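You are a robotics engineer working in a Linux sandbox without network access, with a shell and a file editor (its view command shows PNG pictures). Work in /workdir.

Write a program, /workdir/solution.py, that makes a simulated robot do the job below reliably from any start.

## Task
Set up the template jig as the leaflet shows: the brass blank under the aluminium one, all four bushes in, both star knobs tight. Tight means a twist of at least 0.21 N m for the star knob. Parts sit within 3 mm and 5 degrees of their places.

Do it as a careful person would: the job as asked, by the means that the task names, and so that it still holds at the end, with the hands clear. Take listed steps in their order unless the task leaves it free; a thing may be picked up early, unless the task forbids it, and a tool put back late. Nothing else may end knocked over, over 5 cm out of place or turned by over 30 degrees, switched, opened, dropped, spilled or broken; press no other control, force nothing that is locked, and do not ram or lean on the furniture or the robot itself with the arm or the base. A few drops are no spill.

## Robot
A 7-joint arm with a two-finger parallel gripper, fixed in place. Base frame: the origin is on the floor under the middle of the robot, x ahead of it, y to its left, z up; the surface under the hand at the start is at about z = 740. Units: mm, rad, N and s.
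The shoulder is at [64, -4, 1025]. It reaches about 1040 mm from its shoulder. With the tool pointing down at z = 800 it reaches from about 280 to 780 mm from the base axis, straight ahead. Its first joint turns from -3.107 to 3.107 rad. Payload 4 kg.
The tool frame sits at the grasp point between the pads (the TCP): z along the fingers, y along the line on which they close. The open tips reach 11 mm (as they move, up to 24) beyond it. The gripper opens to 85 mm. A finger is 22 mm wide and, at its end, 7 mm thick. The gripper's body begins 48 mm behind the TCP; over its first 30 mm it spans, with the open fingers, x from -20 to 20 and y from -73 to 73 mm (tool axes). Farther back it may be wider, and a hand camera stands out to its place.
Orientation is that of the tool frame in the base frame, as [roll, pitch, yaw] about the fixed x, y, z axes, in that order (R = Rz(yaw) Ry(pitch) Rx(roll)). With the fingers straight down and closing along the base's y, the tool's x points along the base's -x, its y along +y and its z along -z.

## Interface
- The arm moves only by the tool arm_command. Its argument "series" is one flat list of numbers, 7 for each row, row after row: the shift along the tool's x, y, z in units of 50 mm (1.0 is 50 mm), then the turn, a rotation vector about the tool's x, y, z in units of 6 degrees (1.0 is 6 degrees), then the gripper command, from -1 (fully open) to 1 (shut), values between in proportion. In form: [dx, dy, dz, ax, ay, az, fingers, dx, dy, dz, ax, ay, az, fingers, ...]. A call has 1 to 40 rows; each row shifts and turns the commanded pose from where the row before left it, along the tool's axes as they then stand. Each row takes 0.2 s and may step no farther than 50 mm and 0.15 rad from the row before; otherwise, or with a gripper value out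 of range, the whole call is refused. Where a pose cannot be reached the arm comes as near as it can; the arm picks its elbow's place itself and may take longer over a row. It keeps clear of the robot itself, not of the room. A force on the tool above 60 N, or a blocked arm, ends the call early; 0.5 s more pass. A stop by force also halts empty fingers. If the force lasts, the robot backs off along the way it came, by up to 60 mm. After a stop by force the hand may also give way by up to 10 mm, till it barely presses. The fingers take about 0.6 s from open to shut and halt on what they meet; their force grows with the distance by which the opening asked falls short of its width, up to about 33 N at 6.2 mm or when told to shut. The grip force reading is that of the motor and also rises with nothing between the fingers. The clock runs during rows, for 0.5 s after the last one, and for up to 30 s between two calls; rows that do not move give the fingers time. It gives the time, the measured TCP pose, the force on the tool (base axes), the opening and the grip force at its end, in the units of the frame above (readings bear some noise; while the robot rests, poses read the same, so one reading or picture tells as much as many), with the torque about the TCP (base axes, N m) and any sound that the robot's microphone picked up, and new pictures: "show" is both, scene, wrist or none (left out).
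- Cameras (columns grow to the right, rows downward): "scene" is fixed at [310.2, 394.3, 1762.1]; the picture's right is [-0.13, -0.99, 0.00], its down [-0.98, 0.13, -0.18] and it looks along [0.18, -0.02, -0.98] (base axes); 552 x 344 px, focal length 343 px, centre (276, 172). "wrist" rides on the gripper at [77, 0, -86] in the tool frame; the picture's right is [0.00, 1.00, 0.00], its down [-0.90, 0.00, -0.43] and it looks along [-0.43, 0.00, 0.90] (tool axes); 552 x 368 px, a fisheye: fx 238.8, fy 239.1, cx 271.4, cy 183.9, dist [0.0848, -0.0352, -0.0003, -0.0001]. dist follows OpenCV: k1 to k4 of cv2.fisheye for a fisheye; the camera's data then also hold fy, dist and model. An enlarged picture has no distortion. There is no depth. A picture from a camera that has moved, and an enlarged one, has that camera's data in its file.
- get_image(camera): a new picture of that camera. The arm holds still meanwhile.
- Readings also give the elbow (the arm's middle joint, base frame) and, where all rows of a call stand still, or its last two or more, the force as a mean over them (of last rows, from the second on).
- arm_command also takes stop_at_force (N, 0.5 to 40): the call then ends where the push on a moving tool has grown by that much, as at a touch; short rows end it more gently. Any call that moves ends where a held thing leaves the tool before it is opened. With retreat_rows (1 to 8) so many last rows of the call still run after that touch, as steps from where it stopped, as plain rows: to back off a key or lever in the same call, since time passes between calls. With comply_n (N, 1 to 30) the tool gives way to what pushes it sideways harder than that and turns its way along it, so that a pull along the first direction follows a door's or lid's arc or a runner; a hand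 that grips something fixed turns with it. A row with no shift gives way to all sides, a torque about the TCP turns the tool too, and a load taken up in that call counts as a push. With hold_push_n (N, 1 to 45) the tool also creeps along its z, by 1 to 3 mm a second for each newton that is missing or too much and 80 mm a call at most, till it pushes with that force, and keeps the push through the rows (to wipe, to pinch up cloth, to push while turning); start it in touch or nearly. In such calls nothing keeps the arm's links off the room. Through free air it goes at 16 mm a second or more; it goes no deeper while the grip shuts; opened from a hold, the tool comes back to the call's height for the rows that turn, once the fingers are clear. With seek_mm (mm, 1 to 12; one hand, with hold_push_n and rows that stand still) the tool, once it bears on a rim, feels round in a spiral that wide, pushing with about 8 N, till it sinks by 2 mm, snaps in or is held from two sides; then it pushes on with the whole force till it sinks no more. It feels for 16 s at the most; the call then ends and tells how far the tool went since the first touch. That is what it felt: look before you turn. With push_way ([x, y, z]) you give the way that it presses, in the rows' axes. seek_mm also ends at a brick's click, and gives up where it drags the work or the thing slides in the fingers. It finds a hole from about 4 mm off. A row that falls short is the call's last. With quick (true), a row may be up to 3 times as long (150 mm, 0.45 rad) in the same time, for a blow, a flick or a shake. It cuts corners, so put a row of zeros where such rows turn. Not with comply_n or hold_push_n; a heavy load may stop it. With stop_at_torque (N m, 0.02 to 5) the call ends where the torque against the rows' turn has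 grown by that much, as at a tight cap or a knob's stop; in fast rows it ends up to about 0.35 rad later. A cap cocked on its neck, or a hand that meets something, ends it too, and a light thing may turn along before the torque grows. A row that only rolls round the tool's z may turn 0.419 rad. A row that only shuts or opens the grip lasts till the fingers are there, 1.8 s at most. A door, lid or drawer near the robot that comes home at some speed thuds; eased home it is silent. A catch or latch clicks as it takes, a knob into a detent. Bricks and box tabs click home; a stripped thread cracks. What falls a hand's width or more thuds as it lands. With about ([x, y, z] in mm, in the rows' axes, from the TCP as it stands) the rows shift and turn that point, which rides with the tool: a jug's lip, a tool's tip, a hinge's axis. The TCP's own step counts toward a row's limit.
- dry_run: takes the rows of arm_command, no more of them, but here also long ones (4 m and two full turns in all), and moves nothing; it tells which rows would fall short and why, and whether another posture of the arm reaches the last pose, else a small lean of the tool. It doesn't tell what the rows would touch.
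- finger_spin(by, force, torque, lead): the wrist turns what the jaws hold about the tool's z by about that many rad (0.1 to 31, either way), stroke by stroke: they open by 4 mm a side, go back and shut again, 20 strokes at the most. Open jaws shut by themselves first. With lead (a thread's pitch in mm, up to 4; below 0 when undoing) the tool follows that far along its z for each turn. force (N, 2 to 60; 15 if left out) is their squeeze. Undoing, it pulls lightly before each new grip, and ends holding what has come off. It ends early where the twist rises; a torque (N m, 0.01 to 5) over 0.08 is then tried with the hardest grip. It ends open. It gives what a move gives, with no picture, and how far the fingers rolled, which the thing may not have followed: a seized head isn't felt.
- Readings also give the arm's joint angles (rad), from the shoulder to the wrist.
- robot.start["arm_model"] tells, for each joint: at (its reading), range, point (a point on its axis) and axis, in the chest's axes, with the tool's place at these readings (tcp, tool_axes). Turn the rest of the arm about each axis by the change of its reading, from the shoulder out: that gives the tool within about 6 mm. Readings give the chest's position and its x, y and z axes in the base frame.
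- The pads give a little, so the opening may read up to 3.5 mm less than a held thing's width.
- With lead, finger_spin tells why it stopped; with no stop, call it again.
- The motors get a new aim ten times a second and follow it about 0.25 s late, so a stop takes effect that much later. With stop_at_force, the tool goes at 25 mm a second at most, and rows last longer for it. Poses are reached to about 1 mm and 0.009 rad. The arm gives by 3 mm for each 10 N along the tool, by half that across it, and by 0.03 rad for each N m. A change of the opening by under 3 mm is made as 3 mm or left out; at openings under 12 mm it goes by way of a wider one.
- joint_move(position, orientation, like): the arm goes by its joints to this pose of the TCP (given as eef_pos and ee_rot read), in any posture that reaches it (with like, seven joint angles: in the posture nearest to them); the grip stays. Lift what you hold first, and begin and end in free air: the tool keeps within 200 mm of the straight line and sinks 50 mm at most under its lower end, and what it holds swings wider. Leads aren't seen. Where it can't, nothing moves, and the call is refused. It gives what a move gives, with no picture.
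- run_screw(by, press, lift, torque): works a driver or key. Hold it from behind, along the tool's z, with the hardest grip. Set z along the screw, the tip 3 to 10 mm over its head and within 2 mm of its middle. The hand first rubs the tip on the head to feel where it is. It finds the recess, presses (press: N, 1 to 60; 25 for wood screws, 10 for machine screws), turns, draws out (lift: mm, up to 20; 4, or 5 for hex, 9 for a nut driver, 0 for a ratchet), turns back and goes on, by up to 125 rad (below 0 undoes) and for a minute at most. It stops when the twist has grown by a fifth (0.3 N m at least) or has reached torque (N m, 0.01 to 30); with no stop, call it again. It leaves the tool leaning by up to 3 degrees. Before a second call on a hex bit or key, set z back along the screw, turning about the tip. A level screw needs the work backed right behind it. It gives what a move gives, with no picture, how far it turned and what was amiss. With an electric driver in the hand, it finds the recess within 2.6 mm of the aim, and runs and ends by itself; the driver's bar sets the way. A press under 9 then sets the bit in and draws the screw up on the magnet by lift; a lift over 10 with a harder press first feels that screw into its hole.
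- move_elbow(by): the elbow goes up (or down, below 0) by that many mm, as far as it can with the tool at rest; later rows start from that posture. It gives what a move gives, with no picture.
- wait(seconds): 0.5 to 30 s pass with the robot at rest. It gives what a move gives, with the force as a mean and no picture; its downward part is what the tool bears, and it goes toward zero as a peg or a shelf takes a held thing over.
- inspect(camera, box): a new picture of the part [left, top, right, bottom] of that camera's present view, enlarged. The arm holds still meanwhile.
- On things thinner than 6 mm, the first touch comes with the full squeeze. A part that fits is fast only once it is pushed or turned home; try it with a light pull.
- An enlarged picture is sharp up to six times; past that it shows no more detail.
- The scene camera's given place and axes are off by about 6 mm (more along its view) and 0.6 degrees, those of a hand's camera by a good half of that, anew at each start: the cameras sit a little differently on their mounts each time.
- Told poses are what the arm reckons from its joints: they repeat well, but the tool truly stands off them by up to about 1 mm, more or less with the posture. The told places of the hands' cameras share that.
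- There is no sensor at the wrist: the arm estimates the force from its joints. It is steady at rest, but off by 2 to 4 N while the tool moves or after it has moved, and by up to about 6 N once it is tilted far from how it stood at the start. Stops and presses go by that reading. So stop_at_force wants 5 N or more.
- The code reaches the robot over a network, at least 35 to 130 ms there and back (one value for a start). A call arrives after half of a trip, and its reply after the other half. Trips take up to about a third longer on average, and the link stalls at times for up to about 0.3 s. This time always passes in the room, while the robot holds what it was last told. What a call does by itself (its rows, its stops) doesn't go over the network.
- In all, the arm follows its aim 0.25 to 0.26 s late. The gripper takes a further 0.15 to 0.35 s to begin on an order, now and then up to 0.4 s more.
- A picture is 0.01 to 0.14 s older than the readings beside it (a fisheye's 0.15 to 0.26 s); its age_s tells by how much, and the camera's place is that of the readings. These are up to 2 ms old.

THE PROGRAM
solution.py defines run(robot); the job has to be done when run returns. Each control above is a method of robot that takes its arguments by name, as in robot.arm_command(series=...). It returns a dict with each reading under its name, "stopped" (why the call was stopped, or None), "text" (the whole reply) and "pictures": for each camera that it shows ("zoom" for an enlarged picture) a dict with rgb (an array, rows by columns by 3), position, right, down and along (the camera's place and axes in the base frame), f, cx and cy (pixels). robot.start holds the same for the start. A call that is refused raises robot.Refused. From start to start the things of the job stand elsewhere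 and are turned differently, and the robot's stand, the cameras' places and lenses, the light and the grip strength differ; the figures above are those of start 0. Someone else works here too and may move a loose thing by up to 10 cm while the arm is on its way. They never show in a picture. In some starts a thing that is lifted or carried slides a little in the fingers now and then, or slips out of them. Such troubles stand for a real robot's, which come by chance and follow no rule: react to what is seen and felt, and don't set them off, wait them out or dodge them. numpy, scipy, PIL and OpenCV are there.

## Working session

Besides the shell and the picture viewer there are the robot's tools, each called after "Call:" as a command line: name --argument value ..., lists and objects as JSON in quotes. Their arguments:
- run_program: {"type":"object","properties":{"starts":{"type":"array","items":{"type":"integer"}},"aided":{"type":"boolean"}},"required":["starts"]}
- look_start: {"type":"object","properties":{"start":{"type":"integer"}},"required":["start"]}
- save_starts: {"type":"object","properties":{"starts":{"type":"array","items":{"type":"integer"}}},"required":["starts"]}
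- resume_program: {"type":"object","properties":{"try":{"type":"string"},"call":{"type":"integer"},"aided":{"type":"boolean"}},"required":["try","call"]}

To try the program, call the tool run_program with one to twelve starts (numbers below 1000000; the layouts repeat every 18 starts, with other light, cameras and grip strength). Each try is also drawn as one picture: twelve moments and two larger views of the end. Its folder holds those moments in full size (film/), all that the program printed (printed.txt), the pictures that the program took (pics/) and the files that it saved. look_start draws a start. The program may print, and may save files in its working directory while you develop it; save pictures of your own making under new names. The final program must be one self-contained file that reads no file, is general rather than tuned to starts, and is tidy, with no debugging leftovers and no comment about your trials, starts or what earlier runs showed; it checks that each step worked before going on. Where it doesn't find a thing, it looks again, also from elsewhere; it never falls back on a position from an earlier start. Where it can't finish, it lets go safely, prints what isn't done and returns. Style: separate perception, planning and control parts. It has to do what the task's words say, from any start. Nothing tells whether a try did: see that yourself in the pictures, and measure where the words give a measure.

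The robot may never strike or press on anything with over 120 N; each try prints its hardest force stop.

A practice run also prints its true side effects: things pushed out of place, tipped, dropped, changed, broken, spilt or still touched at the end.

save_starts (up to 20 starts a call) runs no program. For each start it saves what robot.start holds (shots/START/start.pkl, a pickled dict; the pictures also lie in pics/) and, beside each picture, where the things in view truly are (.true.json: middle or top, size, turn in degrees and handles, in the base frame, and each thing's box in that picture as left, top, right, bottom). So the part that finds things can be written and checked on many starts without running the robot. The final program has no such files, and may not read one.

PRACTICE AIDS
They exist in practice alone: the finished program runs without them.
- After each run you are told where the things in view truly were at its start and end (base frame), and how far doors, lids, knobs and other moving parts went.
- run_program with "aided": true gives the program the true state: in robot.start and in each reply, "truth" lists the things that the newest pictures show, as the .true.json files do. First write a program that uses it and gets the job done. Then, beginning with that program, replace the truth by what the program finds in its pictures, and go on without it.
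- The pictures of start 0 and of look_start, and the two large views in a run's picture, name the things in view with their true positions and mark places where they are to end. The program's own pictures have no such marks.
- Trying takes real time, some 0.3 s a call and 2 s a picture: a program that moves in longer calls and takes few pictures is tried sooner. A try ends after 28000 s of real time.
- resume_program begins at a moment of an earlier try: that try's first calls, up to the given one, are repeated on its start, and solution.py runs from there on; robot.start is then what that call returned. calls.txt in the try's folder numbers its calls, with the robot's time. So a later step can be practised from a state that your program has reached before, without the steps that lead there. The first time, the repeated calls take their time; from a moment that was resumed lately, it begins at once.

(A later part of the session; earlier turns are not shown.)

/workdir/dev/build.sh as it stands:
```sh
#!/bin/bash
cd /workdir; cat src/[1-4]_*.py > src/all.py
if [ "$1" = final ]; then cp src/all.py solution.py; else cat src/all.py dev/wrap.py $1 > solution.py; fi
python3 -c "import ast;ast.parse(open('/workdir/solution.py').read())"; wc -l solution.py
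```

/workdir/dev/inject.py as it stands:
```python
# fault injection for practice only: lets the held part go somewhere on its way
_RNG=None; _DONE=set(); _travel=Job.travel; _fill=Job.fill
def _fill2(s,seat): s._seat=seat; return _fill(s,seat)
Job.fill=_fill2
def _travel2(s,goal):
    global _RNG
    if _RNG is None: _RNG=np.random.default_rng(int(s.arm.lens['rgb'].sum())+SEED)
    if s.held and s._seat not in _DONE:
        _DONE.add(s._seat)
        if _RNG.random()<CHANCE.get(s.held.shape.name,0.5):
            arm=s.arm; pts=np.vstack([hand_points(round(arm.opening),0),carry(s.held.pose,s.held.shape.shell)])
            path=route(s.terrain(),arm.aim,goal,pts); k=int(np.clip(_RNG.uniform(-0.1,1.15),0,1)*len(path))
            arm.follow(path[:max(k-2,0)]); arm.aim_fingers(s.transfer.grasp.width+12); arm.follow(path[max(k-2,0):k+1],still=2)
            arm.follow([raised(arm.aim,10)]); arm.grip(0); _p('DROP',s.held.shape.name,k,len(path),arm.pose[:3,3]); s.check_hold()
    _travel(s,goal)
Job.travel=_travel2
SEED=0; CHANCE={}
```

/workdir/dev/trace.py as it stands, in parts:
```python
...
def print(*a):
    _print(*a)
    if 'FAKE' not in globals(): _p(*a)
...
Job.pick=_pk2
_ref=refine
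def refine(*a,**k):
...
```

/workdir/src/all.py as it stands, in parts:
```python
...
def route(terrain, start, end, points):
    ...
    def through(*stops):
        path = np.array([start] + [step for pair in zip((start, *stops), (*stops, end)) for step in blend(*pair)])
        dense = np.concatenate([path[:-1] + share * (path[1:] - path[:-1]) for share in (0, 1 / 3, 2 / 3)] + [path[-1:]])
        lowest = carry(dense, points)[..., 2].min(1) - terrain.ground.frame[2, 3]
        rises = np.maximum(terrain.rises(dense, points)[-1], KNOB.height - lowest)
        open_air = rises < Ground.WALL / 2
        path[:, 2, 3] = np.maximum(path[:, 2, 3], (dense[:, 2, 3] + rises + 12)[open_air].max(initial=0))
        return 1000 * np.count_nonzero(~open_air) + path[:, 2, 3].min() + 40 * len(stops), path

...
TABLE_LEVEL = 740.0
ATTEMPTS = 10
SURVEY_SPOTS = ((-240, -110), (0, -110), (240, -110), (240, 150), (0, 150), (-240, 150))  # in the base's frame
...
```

```bash
cd /workdir && cut -c1-220 runs/032_start8/trace.txt
```

```text
#3   wipe [-31.51 -15.24   0.  ] [ 276.5 -506.2  781.8] [-0.4, 2.0, 1.7] 
#4 hook miss NameError("name '_LAST' is not defined")
#4 Trying again: the aluminium blank had to be pushed into the open.
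#6   overlook [ 185. -520.  751.] True
#12   examine aluminium blank [ 187. -513.  751.] h0 -> [ 197.24 -513.33  751.88] 0.84 tilt 20.5
#12   searched; truth [([197.0, -514.0, 751.0], 20, -180.0)]
#15   wipe [ 15.23 -31.51   0.  ] [ 170.8 -501.8  780.6] [-1.7, 0.6, 1.5] 
#16   miss aluminium blank [ 197. -513.  752.] 0.46
#16 Trying again: the aluminium blank had to be pushed into the open.
#18   overlook [ 213. -545.  751.] True
#24   examine aluminium blank [ 198. -525.  751.] h0 -> [ 199.14 -523.7   742.58] 0.90 tilt 0.9
#24   searched; truth [([199.0, -525.0, 741.0], 0, 180.0)]
#26 PICK aluminium blank at [ 199.72 -523.74  742.54] tilt 0.9 cost 18.3 lean 0.9/0.0 play 6.0 short 0.0  sight 0.92
#32   hand 0.88 off [ 0.25  0.02 -0.99] [-0.  -0.   0.2] guide 0.71 [-0.11 -0.45]
#35   down [ 0.89 -0.34  0.96] of 30.0 F [-1.2, 0.1, 7.6] 
#39   back 0.85 off [0.16 0.07 0.26] [-0.   0.1  0.2]
#41 Not done: drill template not in place; small bush not in place; small bush not in place; large bush not in place; large bush not in place; heel spacer not in place; heel spacer not in place; strap clamp not in place;
#41 calls 42 real 132 cpu 54
```

View /workdir/runs/032_start8/film.png

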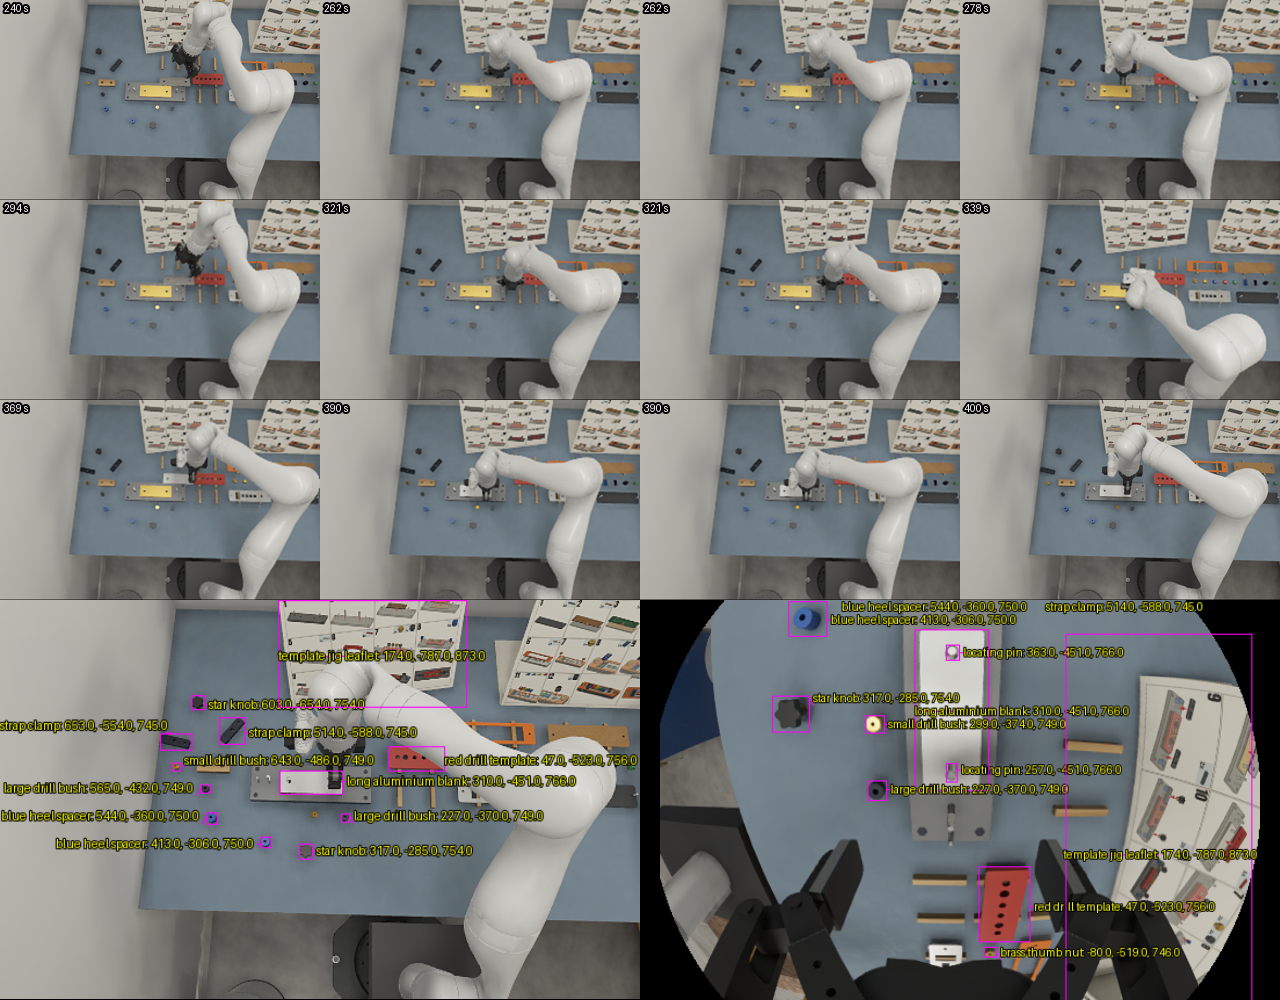

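```bash
cd /workdir && sed -i 's/^_ref=refine/_LAST=(None,Thing(PIN,np.eye(4))); _ref=refine/' dev/trace.py && python3 dev/mkres.py 024_start13 "last=6"
```

```text
1834 solution.py
```

Call:
resume_program --try "024_start13" --call 177 --aided true

```text
start 13: the program ran to its end; ended at 498 s after 29 calls; force stops 0; side effects: none; picture: runs/033_start13/film.png
truly, at the start (base frame, mm): locating pin middle [541.0, 472.0, 766.0], turned -90.0 degrees; locating pin middle [541.0, 428.0, 766.0], turned -90.0 degrees; brown backing board middle [664.0, 139.0, 755.0], turned -89.0 degrees; brass blank middle [486.0, -45.0, 753.0], turned -90.0 degrees; long aluminium blank middle [658.0, -45.0, 753.0], turned -90.0 degrees; red drill template middle [572.0, -45.0, 756.0], turned -90.0 degrees; large drill bush middle [367.0, 130.0, 749.0], turned -176.0 degrees; small drill bush middle [360.0, 438.0, 749.0], turned -29.0 degrees; small drill bush middle [310.0, 63.0, 749.0], turned 4.0 degrees; large drill bush middle [331.0, 338.0, 749.0], turned 18.0 degrees; blue heel spacer middle [659.0, 544.0, 750.0], turned -144.0 degrees; strap clamp middle [398.0, 294.0, 745.0], turned -116.0 degrees; blue heel spacer middle [409.0, 136.0, 750.0], turned -37.0 degrees; strap clamp middle [432.0, 408.0, 745.0], turned 68.0 degrees; star knob middle [653.0, 429.0, 754.0], turned -44.0 degrees; star knob middle [282.0, 522.0, 754.0], turned 37.0 degrees
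truly, at the end (base frame, mm): locating pin middle [501.0, 263.0, 766.0], turned -134.0 degrees; locating pin middle [501.0, 157.0, 766.0], turned -111.0 degrees; brown backing board middle [501.0, 210.0, 759.0], turned -90.0 degrees; long aluminium blank middle [501.0, 210.0, 766.0], turned -90.0 degrees; red drill template middle [501.0, 210.0, 772.0], turned -90.0 degrees; large drill bush middle [367.0, 130.0, 749.0], turned -176.0 degrees; small drill bush middle [360.0, 438.0, 749.0], turned -29.0 degrees; small drill bush middle [310.0, 63.0, 749.0], turned 4.0 degrees; large drill bush middle [331.0, 338.0, 749.0], turned 18.0 degrees; blue heel spacer middle [659.0, 544.0, 750.0], turned -144.0 degrees; strap clamp middle [398.0, 294.0, 745.0], turned -116.0 degrees; blue heel spacer middle [409.0, 136.0, 750.0], turned -37.0 degrees; strap clamp middle [432.0, 408.0, 745.0], turned 68.0 degrees; star knob middle [653.0, 429.0, 754.0], turned -44.0 degrees; star knob middle [282.0, 522.0, 754.0], turned 37.0 degrees; template jig leaflet middle [840.0, 146.0, 873.0], turned -91.0 degrees
Trying again: the drill template had to be pushed into the open.
Not done: small bush not in place; small bush not in place; large bush not in place; large bush not in place; heel spacer not in place; heel spacer not in place; strap clamp not in place; strap clamp not in place; star knob not in place; star knob not in place; star knob not tight; star knob not tight
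calls 30 real 81 cpu 28
```

```bash
cd /workdir && cut -c1-220 runs/033_start13/trace.txt
```

```text
#3   wipe [ 31.98 -73.33   0.  ] [567.2 172.3 790.9] [-1.2, -1.3, 1.4] 
#4   miss drill template [554. 154. 758.] 0.00
#4 Trying again: the drill template had to be pushed into the open.
#6   overlook [585.  80. 750.] True
#12   examine drill template [560. 153. 750.] h0 -> [560.66 140.33 753.92] 0.73 tilt 22.4
#12   searched; truth [([561.0, 140.0, 754.0], 22, -90.0)]
#14 PICK drill template at [561.01 140.07 754.14] tilt 22.4 cost 6.0 lean 22.4/0.0 play 3.0 short 0.0  sight 0.79
#20   hand 0.71 off [ 0.26 -0.04  0.26] [ 0.  -0.2  0.1] guide 0.19 [0. 0.]
#23   down [ 0.3  -0.22  0.37] of 27.0 F [-1.2, -1.0, 3.2] 
#27   back 0.75 off [ 0.3  -0.33  0.26] [ 0.   0.  -0.2]
#29 Not done: small bush not in place; small bush not in place; large bush not in place; large bush not in place; heel spacer not in place; heel spacer not in place; strap clamp not in place; strap clamp not in place; st
#29 calls 30 real 81 cpu 28
```

```bash
cd /workdir && sed -i 's/^ATTEMPTS = 10/ATTEMPTS = 14/' src/4_control.py && sed -i 's/^SEED=0/SEED=1/' dev/inject.py && dev/build.sh "dev/trace.py dev/inject.py" && cp src/all.py dev/vers/034_all.py && nproc
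```

```text
1851 solution.py
2
```

Call:
run_program --starts '[7,9,15,16]' --aided true

```text
start 7: the program ran to its end; ended at 1629 s after 558 calls; force stops 0; side effects: none; picture: runs/034_start7/film.png
truly, at the start (base frame, mm): locating pin middle [522.0, -541.0, 766.0], turned 180.0 degrees; locating pin middle [478.0, -541.0, 766.0], turned 180.0 degrees; brown backing board middle [190.0, -658.0, 755.0], turned -180.0 degrees; brass blank middle [4.0, -480.0, 753.0], turned 179.0 degrees; long aluminium blank middle [5.0, -658.0, 753.0], turned -180.0 degrees; red drill template middle [5.0, -572.0, 756.0], turned -180.0 degrees; large drill bush middle [122.0, -582.0, 749.0], turned 14.0 degrees; small drill bush middle [344.0, -612.0, 749.0], turned 128.0 degrees; small drill bush middle [21.0, -802.0, 749.0], turned -1.0 degrees; large drill bush middle [383.0, -367.0, 749.0], turned -70.0 degrees; blue heel spacer middle [490.0, -602.0, 750.0], turned 102.0 degrees; strap clamp middle [328.0, -667.0, 745.0], turned -19.0 degrees; blue heel spacer middle [331.0, -420.0, 750.0], turned -173.0 degrees; strap clamp middle [532.0, -669.0, 745.0], turned 78.0 degrees; star knob middle [571.0, -417.0, 754.0], turned -157.0 degrees; star knob middle [513.0, -365.0, 754.0], turned -11.0 degrees
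truly, at the end (base frame, mm): locating pin middle [313.0, -501.0, 766.0], turned 175.0 degrees; locating pin middle [207.0, -501.0, 766.0], turned 170.0 degrees; brown backing board middle [260.0, -501.0, 759.0], turned -180.0 degrees; brass blank middle [260.0, -501.0, 763.0], turned -180.0 degrees; long aluminium blank middle [260.0, -501.0, 766.0], turned -180.0 degrees; red drill template middle [260.0, -501.0, 772.0], turned -180.0 degrees; large drill bush middle [294.0, -501.0, 777.0], turned -166.0 degrees; small drill bush middle [248.0, -502.0, 777.0], turned 127.0 degrees; small drill bush middle [271.0, -502.0, 777.0], turned 62.0 degrees; large drill bush middle [226.0, -501.0, 777.0], turned -73.0 degrees; blue heel spacer middle [386.0, -501.0, 766.0], turned 113.0 degrees; strap clamp middle [161.0, -501.0, 781.0], turned -180.0 degrees; strap clamp middle [360.0, -501.0, 781.0], turned 0.0 degrees; star knob middle [360.0, -501.0, 801.0], turned -162.0 degrees; star knob middle [160.0, -501.0, 801.0], turned -41.0 degrees; template jig leaflet middle [304.0, -841.0, 873.0], turned -177.0 degrees
Trying again: the locating pin slipped out of the fingers.
Trying again: the locating pin slipped out of the fingers.
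Trying again: the brass blank slipped out of the fingers.
Trying again: the aluminium blank slipped out of the fingers.
Trying again: the large bush slipped out of the fingers.
Trying again: the large bush slipped out of the fingers.
Trying again: the heel spacer slipped out of the fingers.
Trying again: the strap clamp slipped out of the fingers.
The jig is set up and both knobs are tight.
calls 559 real 1583 cpu 305

start 9: the program ran to its end; ended at 1837 s after 595 calls; force stops 0; side effects: none; picture: runs/034_start9/film.png
truly, at the start (base frame, mm): locating pin middle [541.0, 522.0, 766.0], turned -90.0 degrees; locating pin middle [541.0, 478.0, 766.0], turned -90.0 degrees; brown backing board middle [658.0, 190.0, 755.0], turned -90.0 degrees; brass blank middle [486.0, 5.0, 753.0], turned -90.0 degrees; long aluminium blank middle [658.0, 5.0, 753.0], turned -90.0 degrees; red drill template middle [572.0, 5.0, 756.0], turned -90.0 degrees; large drill bush middle [747.0, 530.0, 749.0], turned 143.0 degrees; small drill bush middle [330.0, 91.0, 749.0], turned 133.0 degrees; small drill bush middle [399.0, 255.0, 749.0], turned -77.0 degrees; large drill bush middle [635.0, 332.0, 749.0], turned 8.0 degrees; blue heel spacer middle [680.0, 424.0, 750.0], turned 173.0 degrees; strap clamp middle [434.0, 487.0, 745.0], turned 174.0 degrees; blue heel spacer middle [411.0, 414.0, 750.0], turned 148.0 degrees; strap clamp middle [607.0, 600.0, 745.0], turned 68.0 degrees; star knob middle [619.0, 427.0, 754.0], turned 121.0 degrees; star knob middle [309.0, 565.0, 754.0], turned 101.0 degrees
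truly, at the end (base frame, mm): locating pin middle [502.0, 313.0, 767.0], turned -52.0 degrees; locating pin middle [502.0, 207.0, 767.0], turned -66.0 degrees; brown backing board middle [501.0, 260.0, 759.0], turned -90.0 degrees; brass blank middle [501.0, 260.0, 763.0], turned -90.0 degrees; long aluminium blank middle [502.0, 260.0, 766.0], turned -90.0 degrees; red drill template middle [502.0, 260.0, 772.0], turned -90.0 degrees; large drill bush middle [502.0, 294.0, 777.0], turned -29.0 degrees; small drill bush middle [502.0, 248.0, 777.0], turned 133.0 degrees; small drill bush middle [502.0, 270.0, 777.0], turned -172.0 degrees; large drill bush middle [502.0, 225.0, 777.0], turned 101.0 degrees; blue heel spacer middle [501.0, 385.0, 766.0], turned -153.0 degrees; strap clamp middle [501.0, 160.0, 781.0], turned -90.0 degrees; strap clamp middle [502.0, 360.0, 781.0], turned 90.0 degrees; star knob middle [501.0, 160.0, 801.0], turned 49.0 degrees; star knob middle [501.0, 360.0, 801.0], turned 48.0 degrees; template jig leaflet middle [863.0, 249.0, 873.0], turned -87.0 degrees
Trying again: the locating pin slipped out of the fingers.
Trying again: the locating pin slipped out of the fingers.
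Trying again: the brass blank slipped out of the fingers.
Trying again: the drill template slipped out of the fingers.
Trying again: the drill template had to be pushed into the open.
Trying again: the drill template had to be pushed into the open.
Trying again: the drill template had to be pushed into the open.
Trying again: the small bush slipped out of the fingers.
Trying again: the large bush slipped out of the fingers.
Trying again: the large bush slipped out of the fingers.
Trying again: the heel spacer slipped out of the fingers.
Trying again: the heel spacer slipped out of the fingers.
Trying again: the strap clamp slipped out of the fingers.
Trying again: the star knob slipped out of the fingers.
The jig is set up and both knobs are tight.
calls 596 real 1823 cpu 384

start 15: the program ran to its end; ended at 1608 s after 543 calls; force stops 0; side effects: none; picture: runs/034_start15/film.png
truly, at the start (base frame, mm): locating pin middle [522.0, -541.0, 766.0], turned 180.0 degrees; locating pin middle [478.0, -541.0, 766.0], turned 180.0 degrees; brown backing board middle [190.0, -658.0, 755.0], turned 180.0 degrees; brass blank middle [5.0, -486.0, 753.0], turned 180.0 degrees; long aluminium blank middle [5.0, -661.0, 753.0], turned -178.0 degrees; red drill template middle [5.0, -572.0, 756.0], turned 180.0 degrees; large drill bush middle [532.0, -398.0, 749.0], turned -58.0 degrees; small drill bush middle [180.0, -586.0, 749.0], turned -101.0 degrees; small drill bush middle [157.0, -446.0, 749.0], turned 107.0 degrees; large drill bush middle [287.0, -401.0, 749.0], turned 58.0 degrees; blue heel spacer middle [321.0, -609.0, 750.0], turned -34.0 degrees; strap clamp middle [408.0, -673.0, 745.0], turned -128.0 degrees; blue heel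 spacer middle [231.0, -398.0, 750.0], turned -120.0 degrees; strap clamp middle [330.0, -366.0, 745.0], turned 94.0 degrees; star knob middle [572.0, -486.0, 754.0], turned -144.0 degrees; star knob middle [556.0, -646.0, 754.0], turned -143.0 degrees
truly, at the end (base frame, mm): locating pin middle [207.0, -501.0, 766.0], turned 179.0 degrees; locating pin middle [313.0, -501.0, 766.0], turned 15.0 degrees; brown backing board middle [260.0, -501.0, 759.0], turned -180.0 degrees; brass blank middle [260.0, -501.0, 763.0], turned -180.0 degrees; long aluminium blank middle [260.0, -501.0, 766.0], turned -180.0 degrees; red drill template middle [260.0, -501.0, 772.0], turned -180.0 degrees; large drill bush middle [294.0, -501.0, 777.0], turned -15.0 degrees; small drill bush middle [270.0, -501.0, 777.0], turned -116.0 degrees; small drill bush middle [249.0, -501.0, 777.0], turned 90.0 degrees; large drill bush middle [226.0, -501.0, 777.0], turned 58.0 degrees; blue heel spacer middle [386.0, -501.0, 766.0], turned -62.0 degrees; strap clamp middle [161.0, -501.0, 781.0], turned 180.0 degrees; strap clamp middle [360.0, -501.0, 781.0], turned 0.0 degrees; star knob middle [160.0, -501.0, 801.0], turned -159.0 degrees; star knob middle [360.0, -501.0, 801.0], turned -161.0 degrees; template jig leaflet middle [312.0, -857.0, 873.0], turned 179.0 degrees
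Trying again: the locating pin slipped out of the fingers.
Trying again: the brass blank slipped out of the fingers.
Trying again: the aluminium blank slipped out of the fingers.
Trying again: the small bush slipped out of the fingers.
Trying again: the small bush did not stay as it was put.
Trying again: the small bush slipped out of the fingers.
Trying again: the large bush slipped out of the fingers.
Trying again: the heel spacer slipped out of the fingers.
Trying again: the strap clamp slipped out of the fingers.
Trying again: the fingers did not close on the strap clamp.
Trying again: the strap clamp did not stay as it was put.
The jig is set up and both knobs are tight.
calls 544 real 1596 cpu 335

start 16: the program ran to its end; ended at 1459 s after 495 calls; force stops 0; side effects: none; picture: runs/034_start16/film.png
truly, at the start (base frame, mm): locating pin middle [541.0, 522.0, 766.0], turned -90.0 degrees; locating pin middle [541.0, 478.0, 766.0], turned -90.0 degrees; brown backing board middle [658.0, 190.0, 755.0], turned -90.0 degrees; brass blank middle [486.0, 5.0, 753.0], turned -90.0 degrees; long aluminium blank middle [658.0, 5.0, 753.0], turned -90.0 degrees; red drill template middle [572.0, 5.0, 756.0], turned -90.0 degrees; large drill bush middle [343.0, 496.0, 749.0], turned 140.0 degrees; small drill bush middle [339.0, 407.0, 749.0], turned 116.0 degrees; small drill bush middle [372.0, 171.0, 749.0], turned 98.0 degrees; large drill bush middle [643.0, 448.0, 749.0], turned 4.0 degrees; blue heel spacer middle [409.0, 313.0, 750.0], turned 155.0 degrees; strap clamp middle [714.0, 518.0, 745.0], turned -172.0 degrees; blue heel spacer middle [424.0, 255.0, 750.0], turned -146.0 degrees; strap clamp middle [546.0,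 589.0, 745.0], turned -150.0 degrees; star knob middle [437.0, 178.0, 754.0], turned -79.0 degrees; star knob middle [634.0, 347.0, 754.0], turned 72.0 degrees
truly, at the end (base frame, mm): locating pin middle [501.0, 313.0, 767.0], turned -79.0 degrees; locating pin middle [501.0, 207.0, 767.0], turned -79.0 degrees; brown backing board middle [501.0, 260.0, 759.0], turned -90.0 degrees; brass blank middle [502.0, 261.0, 763.0], turned -90.0 degrees; long aluminium blank middle [501.0, 261.0, 766.0], turned -90.0 degrees; red drill template middle [502.0, 261.0, 772.0], turned -90.0 degrees; large drill bush middle [502.0, 295.0, 777.0], turned 134.0 degrees; small drill bush middle [501.0, 272.0, 777.0], turned 115.0 degrees; small drill bush middle [501.0, 250.0, 777.0], turned 115.0 degrees; large drill bush middle [502.0, 227.0, 777.0], turned 17.0 degrees; blue heel spacer middle [501.0, 386.0, 766.0], turned 172.0 degrees; strap clamp middle [501.0, 160.0, 781.0], turned -90.0 degrees; strap clamp middle [502.0, 359.0, 781.0], turned 90.0 degrees; star knob middle [501.0, 160.0, 801.0], turned -130.0 degrees; star knob middle [501.0, 360.0, 801.0], turned 40.0 degrees; template jig leaflet middle [840.0, 179.0, 873.0], turned -90.0 degrees
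Trying again: the locating pin slipped out of the fingers.
Trying again: the locating pin slipped out of the fingers.
Trying again: the backing board slipped out of the fingers.
Trying again: the small bush slipped out of the fingers.
Trying again: the large bush slipped out of the fingers.
Trying again: the heel spacer slipped out of the fingers.
Trying again: the heel spacer slipped out of the fingers.
Trying again: the strap clamp slipped out of the fingers.
Trying again: the strap clamp slipped out of the fingers.
Trying again: the star knob slipped out of the fingers.
Trying again: the star knob slipped out of the fingers.
The jig is set up and both knobs are tight.
calls 496 real 1481 cpu 250
```

```bash
cd /workdir && cat dev/odd.py | head -30; python3 dev/odd.py 034 | cut -c1-170 | grep -v "searched; truth" | head -150
```

```text
# the unusual lines of traces
import sys,re,glob
for d in sorted(glob.glob(f'/workdir/runs/{sys.argv[1]}*')):
    L=[re.sub(' +',' ',l.rstrip()) for l in open(d+'/trace.txt')]
    print('==',d.split('/')[-1],L[0][4:],'| seeks',sum(' seek ' in l for l in L),'|',L[-1][5:])
    pick=''; downs=0
    for l in L[1:-1]:
        odd=False
        if 'PICK' in l:
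            pick=l; downs=0; odd='ASIDE' in l or float(l.split()[-1])<0.6 or float(re.search(r'tilt (\S+)',l)[1])>3
            if odd: print('  ',l[:125]); pick=''
            continue
        if l.split()[1]=='hand':
            v=[float(x) for x in re.findall(r'-?\d+\.\d*',l)]; downs+=1; odd=v[0]<0.52 or max(map(abs,v[1:4]))>1.5 or max(map(abs,v[4:7]))>1.5 or downs>1
        elif l.split()[1]=='back':
            v=[float(x) for x in re.findall(r'-?\d+\.\d*',l)]; odd=v[0]<0.56 or max(map(abs,v[1:4]))>1.5
        elif l.split()[1]=='knob': odd=float(l.split()[2])<0.56
        elif any(w in l for w in ('again','examine','miss','wipe','overlook','DROP','searched','Stopping','lower','hook','Error')): odd=True
        if odd:
            print('  ',(pick.split(' at ')[0].split('PICK')[1] if pick else ''),l[:125]); pick=''
== 034_start15 base [ 260.48 -500.58 739.85] -179.8 0.63 | seeks 0 | calls 544 real 1596 cpu 335
    locating pin #40 DROP locating pin 1 12 [ 477.7 -540.3 849.3]
    #40 Trying again: the locating pin slipped out of the fingers.
    #46 examine locating pin [ 478. -541. 766.] h1 -> none 0.18
    #48 overlook [ 478. -541. 750.] True
    #54 examine locating pin [ 531. -476. 750.] h0 -> [ 531.6 -474.62 745.19] 0.55 tilt 90.0
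   #70 PICK locating pin at [ 531.47 -474.88 745.41] tilt 90.0 cost 2.3 lean 6.1/6.0 play 6.0 short 0.1 ASIDE sight 0.72
    #76 hand 0.39 off [-0.07 0.77 -0.01] [-0. -0.1 0. ] guide 0.37 [0. 0.]
   #85 PICK locating pin at [ 531.74 -267.93 745.29] tilt 89.9 cost 9.2 lean 42.1/48.0 play 6.0 short 0.0 sight 0.71
    brass blank #122 DROP brass blank 2 13 [ 5.5 -485.9 842.3]
    #122 Trying again: the brass blank slipped out of the fingers.
    #128 examine brass blank [ 6. -486. 754.] h1 -> [ 5.35 -485.16 754.09] 0.86 tilt 0.1
    aluminium blank #152 DROP aluminium blank 8 14 [ 176.2 -554.4 841. ]
    #152 Trying again: the aluminium blank slipped out of the fingers.
    #154 overlook [ 176. -554. 750.] True
    #160 miss small bush [ 181. -586. 749.] 0.00
    #160 examine aluminium blank [ 158. -582. 750.] h0 -> [ 140.95 -581.59 760.85] 0.89 tilt 0.6
    drill template #190 overlook [ 181. -586. 750.] True
    #196 examine small bush [ 181. -585. 750.] h0 -> [ 180.46 -585.65 748.99] 0.80 tilt 0.0
    small bush #206 DROP small bush 8 8 [ 249.2 -496.4 833. ]
    #206 Trying again: the small bush slipped out of the fingers.
    #212 examine small bush [ 249. -501. 777.] h1 -> [ 249.77 -501.03 781.17] 0.76 tilt 0.0
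    small bush #220 hand 0.74 off [-0.6 0.36 2.15] [0. 0.1 0. ] guide 0.70 [-1.05 0.39]
    #228 Trying again: the small bush did not stay as it was put.
    #234 examine small bush [ 248. -501. 777.] h1 -> [ 249.11 -499.15 780.7 ] 0.76 tilt 0.0
    small bush #242 hand 0.76 off [-0.58 0.23 1.83] [-0. 0.1 0. ] guide 0.70 [-0.84 1.77]
    small bush #271 DROP small bush 1 9 [ 183.7 -586.3 838.7]
    #271 Trying again: the small bush slipped out of the fingers.
    #277 examine small bush [ 180. -586. 749.] h1 -> [ 182.24 -586.75 749.03] 0.80 tilt 0.0
    large bush #315 DROP large bush 0 13 [ 532.1 -398. 825.2]
    #315 Trying again: the large bush slipped out of the fingers.
    #322 examine large bush [ 532. -397. 749.] h1 -> [ 532.01 -398.12 749.21] 0.77 tilt 0.0
    heel spacer #363 DROP heel spacer 8 9 [ 387.3 -500.7 842.9]
    #363 Trying again: the heel spacer slipped out of the fingers.
    #369 examine heel spacer [ 386. -500. 766.] h1 -> none 0.00
    #371 overlook [ 387. -501. 750.] True
    #377 examine heel spacer [ 440. -450. 750.] h0 -> [ 438.98 -450.02 751.04] 0.68 tilt 90.0
   #379 PICK heel spacer at [ 438.9 -450.12 751.03] tilt 90.0 cost 9.1 lean 42.0/48.0 play 6.0 short 3.5 sight 0.72
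    strap clamp #402 DROP strap clamp 11 14 [ 192.1 -476.5 850.3]
    #402 Trying again: the strap clamp slipped out of the fingers.
    #408 examine strap clamp [ 160. -501. 781.] h1 -> none 0.23
    #410 overlook [ 192. -476. 750.] True
    #416 examine strap clamp [ 237. -441. 750.] h0 -> [ 235.2 -444.96 752.36] 0.74 tilt 52.1
   #418 PICK strap clamp at [ 226.28 -444.39 752.13] tilt 52.0 cost 8.1 lean 20.0/18.0 play 3.0 short 2.2 ASIDE sight 0.54
    #420 lower 28.0 stopped in row 7: the force on the tool changed by F [-2.5, 0.1, 1.4]
    #421 Trying again: the fingers did not close on the strap clamp.
   #423 PICK strap clamp at [ 234.46 -444. 751.9 ] tilt 52.0 cost 9.4 lean 32.0/6.0 play 3.0 short 0.0 ASIDE sight 0.61
    #436 back 0.81 off [ 0.15 -1.58 -0.24] [-0. 0. -0.2]
   #438 PICK strap clamp at [ 411.72 -382.72 750.98] tilt 89.9 cost 12.9 lean 30.1/60.0 play 3.0 short 1.1 ASIDE sight 0.84
    #450 Trying again: the strap clamp did not stay as it was put.
    #457 examine strap clamp [ 516. -268. 745.] h1 -> [ 515.75 -269.01 745.17] 0.76 tilt 0.1
== 034_start16 base [502.41 259.69 738.83] -90.1 0.66 | seeks 1 | calls 496 real 1481 cpu 250
    locating pin #42 DROP locating pin 10 12 [501.5 207.5 849.2]
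    #42 Trying again: the locating pin slipped out of the fingers.
    #48 examine locating pin [502. 207. 766.] h1 -> [507.49 228.99 778.74] 0.76 tilt 0.2
    locating pin #73 DROP locating pin 3 13 [531.4 487.3 868.6]
    #73 Trying again: the locating pin slipped out of the fingers.
    #79 examine locating pin [542. 521. 765.] h1 -> [541.81 521.23 767.18] 0.86 tilt 0.7
    backing board #103 DROP backing board 2 8 [633.4 200.8 829.6]
    #103 Trying again: the backing board slipped out of the fingers.
    #109 examine backing board [659. 189. 754.] h1 -> [659.11 189.44 754.64] 0.79 tilt 0.1
    small bush #177 DROP small bush 3 7 [426.8 202.4 828.2]
    #177 Trying again: the small bush slipped out of the fingers.
    #179 overlook [424. 201. 749.] True
    #185 examine small bush [373. 170. 749.] h0 -> [373.63 170.15 748.27] 0.83 tilt 0.0
    large bush #244 DROP large bush 5 13 [403.2 418.6 842.1]
    #244 Trying again: the large bush slipped out of the fingers.
    #246 overlook [403. 419. 749.] True
    #252 examine large bush [372. 463. 749.] h0 -> [372.57 460.87 749.07] 0.84 tilt 0.0
    heel spacer #276 DROP heel spacer 1 11 [422.2 251.2 849.3]
    #276 Trying again: the heel spacer slipped out of the fingers.
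    #282 examine heel spacer [424. 254. 749.] h1 -> [426.56 255.58 749.8 ] 0.81 tilt 0.0
    heel spacer #306 DROP heel spacer 9 9 [501.9 385. 843.1]
    #306 Trying again: the heel spacer slipped out of the fingers.
    #312 examine heel spacer [503. 386. 765.] h1 -> [502.62 385.76 766.29] 0.85 tilt 0.5
    strap clamp #323 DROP strap clamp 8 16 [516.1 372.4 853.8]
    #323 Trying again: the strap clamp slipped out of the fingers.
    #325 overlook [529. 393. 749.] True
    #331 examine strap clamp [555. 461. 749.] h0 -> [548.56 442.04 762.73] 0.75 tilt 84.6
   #333 PICK strap clamp at [549.02 442.36 762.75] tilt 84.6 cost 7.3 lean 17.6/0.0 play 6.0 short 0.8 ASIDE sight 0.83
    #339 hand 0.83 off [-0.01 -0.08 3.52] [-0. -0.1 -0. ] guide 0.77 [0. 0.]
   #347 PICK strap clamp at [385.86 403.29 750.37] tilt 90.0 cost 12.8 lean 30.0/60.0 play 3.0 short 1.1 ASIDE sight 0.84
    #359 back 0.85 off [ 1.76 -0.15 -0.07] [-0. -0.1 0. ]
    strap clamp #388 DROP strap clamp 7 11 [416.8 415. 850.1]
    #388 Trying again: the strap clamp slipped out of the fingers.
    #390 overlook [417. 415. 749.] True
    #396 examine strap clamp [380. 455. 749.] h0 -> [375.88 444.1 745.24] 0.84 tilt 0.0
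    star knob #420 DROP star knob 0 6 [438. 177.3 837.3]
    #420 Trying again: the star knob slipped out of the fingers.
    #426 examine star knob [438. 177. 753.] h1 -> [439.6 177.8 753.93] 0.73 tilt 0.1
    star knob #461 DROP star knob 0 8 [634.9 346.4 832.9]
    #461 Trying again: the star knob slipped out of the fingers.
    #467 examine star knob [635. 347. 753.] h1 -> [634.7 345.78 753.5 ] 0.81 tilt 0.0
== 034_start7 base [ 260.11 -501.16 739.88] -179.7 0.69 | seeks 2 | calls 559 real 1583 cpu 305
    locating pin #42 DROP locating pin 4 12 [ 375.3 -525.9 849.4]
    #42 Trying again: the locating pin slipped out of the fingers.
    #44 overlook [ 375. -526. 750.] True
    #50 examine locating pin [ 421. -536. 750.] h0 -> [ 417.76 -536.77 754.85] 0.68 tilt 60.8
   #52 PICK locating pin at [ 417.38 -537.1 754.72] tilt 60.8 cost 5.6 lean 12.9/48.0 play 6.0 short 0.0 sight 0.66
    #66 hand 0.69 off [ 3.59 0.04 -2.31] [-0.2 2.9 0.2] guide 0.60 [-0.12 0.36]
    locating pin #83 DROP locating pin 5 13 [ 428.5 -518. 872.3]
    #83 Trying again: the locating pin slipped out of the fingers.
    #85 overlook [ 432. -524. 750.] True
    #91 examine locating pin [ 499. -534. 750.] h0 -> none 0.36
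    #97 examine locating pin [ 538. -536. 750.] h0 -> none 0.41
    #99 overlook [ 360. -521. 750.] True
    #105 examine locating pin [ 268. -653. 750.] h0 -> none 0.00
    #107 overlook [ 560. -520. 750.] True
    #113 examine locating pin [ 397. -534. 750.] h0 -> none 0.24
    #115 overlook [ 361. -701. 750.] True
    #121 examine locating pin [ 532. -770. 750.] h0 -> none 0.11
    #127 examine locating pin [ 517. -746. 750.] h0 -> none 0.14
    #130 overlook [ 359. -341. 750.] True
    #136 examine locating pin [ 358. -202. 750.] h0 -> none 0.17
    #142 examine locating pin [ 265. -203. 750.] h0 -> none 0.00
    #144 overlook [ 561. -700. 750.] True
    #150 examine locating pin [ 487. -564. 750.] h0 -> [ 487.6 -536.54 779.17] 0.74 tilt 0.0
    backing board #172 hand 0.77 off [-0.01 0.23 2.47] [-0. 0.2 -0.1] guide 0.18 [0. 0.]
    brass blank #188 DROP brass blank 1 13 [ 3.8 -480. 841.8]
    #188 Trying again: the brass blank slipped out of the fingers.
    #194 examine brass blank [ 4. -480. 753.] h1 -> [ 5.92 -479.11 753.25] 0.90 tilt 0.0
    aluminium blank #218 DROP aluminium blank 6 14 [ 118.7 -588.7 841.7]
    #218 Trying again: the aluminium blank slipped out of the fingers.
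    #220 overlook [ 119. -589. 750.] True
    #226 examine aluminium blank [ 63. -633. 750.] h0 -> [ 48.59 -630.5 753.11] 0.92 tilt 0.0
    large bush #294 DROP large bush 9 11 [ 226.3 -500.5 843.4]
    #294 Trying again: the large bush slipped out of the fingers.
    #300 examine large bush [ 226. -502. 777.] h1 -> none 0.00
    #302 overlook [ 226. -501. 750.] True
    #308 examine large bush [ 252. -605. 750.] h0 -> [ 250.29 -604.68 749.96] 0.73 tilt 90.0
   #310 PICK large bush at [ 250.44 -604.25 749.88] tilt 89.9 cost 7.1 lean 54.0/36.0 play 6.0 short 0.6 ASIDE sight 0.78
    large bush #348 DROP large bush 8 12 [ 314. -473.1 841.8]
    #348 Trying again: the large bush slipped out of the fingers.
    #354 examine large bush [ 294. -501. 777.] h1 -> none 0.00
    #356 overlook [ 314. -473. 750.] True
    #362 examine large bush [ 338. -413. 750.] h0 -> [ 339.2 -414.08 749.74] 0.67 tilt 90.0
   #364 PICK large bush at [ 339.97 -413.84 749.77] tilt 90.0 cost 12.1 lean 31.7/60.0 play 6.0 short 0.2 ASIDE sight 0.82
    heel spacer #402 DROP heel spacer 10 13 [ 136.9 -501.1 851. ]
    #402 Trying again: the heel spacer slipped out of the fingers.
    #409 examine heel spacer [ 134. -502. 766.] h1 -> none 0.00
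    #411 overlook [ 134. -501. 750.] True
    #417 examine heel spacer [ 132. -434. 750.] h0 -> [ 132.04 -433.31 750.49] 0.70 tilt 90.0
   #419 PICK heel spacer at [ 134.03 -433.79 750.8 ] tilt 90.0 cost 12.9 lean 42.0/48.0 play 3.0 short 0.0 sight 0.76
    strap clamp #472 DROP strap clamp 23 23 [ 369.8 -501.1 858.6]
    #472 Trying again: the strap clamp slipped out of the fingers.
    #478 examine strap clamp [ 360. -501. 781.] h1 -> none 0.41
    #480 overlook [ 360. -501. 750.] True
    #488 examine strap clamp [ 354. -556. 750.] h0 -> [ 355.4 -559.3 756.93] 0.76 tilt 18.7
   #490 PICK strap clamp at [ 354.86 -559.95 757.15] tilt 18.7 cost 2.2 lean 5.3/24.0 play 6.0 short 0.0 sight 0.79
== 034_start9 base [500.06 260.45 739.86] -90.0 0.67 | seeks 0 | calls 596 real 1823 cpu 384
```

```bash
cd /workdir && awk 'length>120{print FILENAME": "FNR": "length}' src/[1-4]*.py; python3 - <<'E'
import ast,re,collections
s=open('/workdir/src/all.py').read(); t=ast.parse(s)
defs=[n.name for n in ast.walk(t) if isinstance(n,(ast.FunctionDef,ast.ClassDef))]
defs+=[x.id for n in t.body if isinstance(n,ast.Assign) for tg in n.targets for x in ast.walk(tg) if isinstance(x,ast.Name)]
defs+=[n.attr for n in ast.walk(t) if isinstance(n,ast.Attribute) and isinstance(n.ctx,ast.Store)]
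use=collections.Counter([n.id for n in ast.walk(t) if isinstance(n,ast.Name) and isinstance(n.ctx,ast.Load)]+[n.attr for n in ast.walk(t) if isinstance(n,ast.Attribute) and isinstance(n.ctx,ast.Load)])
print([d for d in set(defs) if not use[d] and not d.startswith('__')])
for f in ast.walk(t):
    if isinstance(f,ast.FunctionDef):
        loads={n.id for n in ast.walk(f) if isinstance(n,ast.Name) and isinstance(n.ctx,ast.Load)}
        st={n.id for n in ast.walk(f) if isinstance(n,ast.Name) and isinstance(n.ctx,ast.Store)}|{a.arg for a in f.args.args}
        u=st-loads-{'_','self'}
        if u: print(f.name,u)
E
python3 dev/odd.py 034_start9 | cut -c1-150 | grep -v "searched; truth" | grep -v "Trying again" | head -70
```

```text
src/3_planning.py: 356: 121
[]
== 034_start9 base [500.06 260.45 739.86] -90.0 0.67 | seeks 0 | calls 596 real 1823 cpu 384
    locating pin #41 DROP locating pin 10 12 [500. 207.6 850.3]
    #47 examine locating pin [500. 207. 767.] h1 -> [520.16 198.36 761.4 ] 0.59 tilt 89.9
   #49 PICK locating pin at [520.01 198.38 761.3 ] tilt 89.9 cost 10.1 lean 53.9/36.0 play 6.0 short 0.0 sight 0.76
    locating pin #75 DROP locating pin 11 13 [495.9 309.4 849.1]
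    #81 examine locating pin [500. 313. 767.] h1 -> [501.54 329.81 761.17] 0.58 tilt 90.0
   #83 PICK locating pin at [501.94 329.54 761.12] tilt 90.0 cost 3.5 lean 7.4/6.0 play 6.0 short 0.0 ASIDE sight 0.70
   #97 PICK locating pin at [379.48 341.18 744.99] tilt 90.0 cost 10.1 lean 30.0/60.0 play 6.0 short 0.0 sight 0.69
    brass blank #133 DROP brass blank 13 13 [500.1 260.8 831.6]
    #139 examine brass blank [500. 260. 763.] h1 -> [500.39 260.24 763.41] 0.82 tilt 0.4
    drill template #163 DROP drill template 12 13 [499.7 260.1 833. ]
    #169 examine drill template [500. 260. 772.] h1 -> none 0.00
    #171 overlook [500. 260. 750.] True
    #177 miss small bush [398. 256. 749.] 0.06
    #177 examine drill template [417. 264. 750.] h0 -> [425.59 260.31 744.45] 0.85 tilt 0.2
    #180 wipe [-24.19 -49.4 0. ] [408.2 302.2 763.9] [-0.2, 1.5, 0.0]
    #181 miss drill template [426. 260. 744.] 0.06
    #183 overlook [401. 212. 750.] True
    #189 examine drill template [419. 233. 750.] h0 -> [422.47 216.18 744.47] 0.85 tilt 0.1
    #192 wipe [-20.52 -51.03 0. ] [409.6 257.8 763.8] [0.0, 0.6, 0.6]
    #193 miss drill template [422. 216. 744.] 0.17
    #195 overlook [402. 167. 750.] True
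    #202 examine drill template [411. 197. 750.] h0 -> [420.5 172.3 744.35] 0.83 tilt 0.5
    #205 wipe [ 10.43 -17.07 0. ] [414.3 245.7 764.1] [-2.1, 0.5, 1.7]
    #206 miss drill template [420. 172. 744.] 0.13
    #208 overlook [430. 155. 750.] True
    #214 examine drill template [410. 191. 750.] h0 -> [422.81 159.69 744.44] 0.82 tilt 0.4
    drill template #231 overlook [398. 256. 750.] True
    #237 examine small bush [375. 253. 750.] h0 -> [376.22 252.16 748.66] 0.60 tilt 90.0
   #240 PICK small bush at [376.02 253.13 748.72] tilt 90.0 cost 7.6 lean 42.0/48.0 play 6.0 short 0.5 ASIDE sight 0.82
    small bush #277 DROP small bush 7 11 [477.4 299.1 837. ]
    #283 examine small bush [501. 272. 777.] h1 -> none 0.18
    #285 overlook [477. 296. 750.] True
    #291 examine small bush [412. 362. 750.] h0 -> [413.04 361.45 749. ] 0.80 tilt 0.0
    large bush #316 DROP large bush 8 10 [501. 227.3 839.7]
    #322 examine large bush [501. 227. 777.] h1 -> none 0.00
    #324 overlook [501. 227. 750.] True
    #330 examine large bush [557. 286. 750.] h0 -> [555.55 287.3 749.34] 0.77 tilt 179.6
   #332 PICK large bush at [555.42 287.14 749.27] tilt 179.6 cost 4.4 lean 0.4/0.0 play 6.0 short 0.0 ASIDE sight 0.73
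   #346 PICK large bush at [381.19 341.16 748.96] tilt 180.0 cost 9.9 lean 36.0/54.0 play 6.0 short 5.4 ASIDE sight 0.80
   #361 PICK large bush at [269.48 474.91 749.6 ] tilt 90.0 cost 11.2 lean 42.0/48.0 play 6.0 short 1.1 sight 0.75
    #368 hand 0.63 off [-1.64 0.23 -0.45] [-0. -0. 0.] guide 0.68 [-0.13 -0.25]
    large bush #387 DROP large bush 22 31 [556. 354.3 843.6]
    #389 overlook [556. 351. 750.] True
    #395 examine large bush [584. 390. 750.] h0 -> [584.28 388.28 749.54] 0.69 tilt 90.0
   #397 PICK large bush at [584.54 387.94 749.61] tilt 90.0 cost 10.4 lean 31.3/60.0 play 3.0 short 0.9 ASIDE sight 0.77
    heel spacer #435 DROP heel spacer 14 14 [501.2 134.9 841.8]
    #442 examine heel spacer [500. 134. 766.] h1 -> [500.25 134.58 766.5 ] 0.82 tilt 0.7
    heel spacer #452 DROP heel spacer 0 9 [677.4 421.7 819.6]
    #458 examine heel spacer [680. 425. 750.] h1 -> [681.05 424.49 750.05] 0.81 tilt 0.0
    strap clamp #483 DROP strap clamp 6 15 [455.3 377.1 850.6]
    #485 overlook [455. 377. 750.] True
    #491 examine strap clamp [412. 467. 750.] h0 -> [414.01 471.83 745.64] 0.79 tilt 0.0
    star knob #532 DROP star knob 5 12 [579.3 338.3 861.2]
    #534 overlook [579. 338. 750.] True
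    #540 examine star knob [603. 393. 750.] h0 -> [600.61 389.14 754.12] 0.77 tilt 0.0
```

```bash
cd /workdir && python3 - <<'E'
p='/workdir/src/3_planning.py'; s=open(p).read()
old="        dense = np.concatenate([path[:-1] + share * (path[1:] - path[:-1]) for share in (0, 1 / 3, 2 / 3)] + [path[-1:]])\n"
new="        dense = np.concatenate([path] + [path[:-1] + share * (path[1:] - path[:-1]) for share in (1 / 3, 2 / 3)])\n"
assert old in s; open(p,'w').write(s.replace(old,new))
E
dev/build.sh dev/trace.py && cp src/all.py dev/vers/035_all.py && df -h /workdir | tail -1 && du -sh runs
```

```text
1834 solution.py
/dev/vda        252G  6.1G   76G   8% /
3.5G	runs
```

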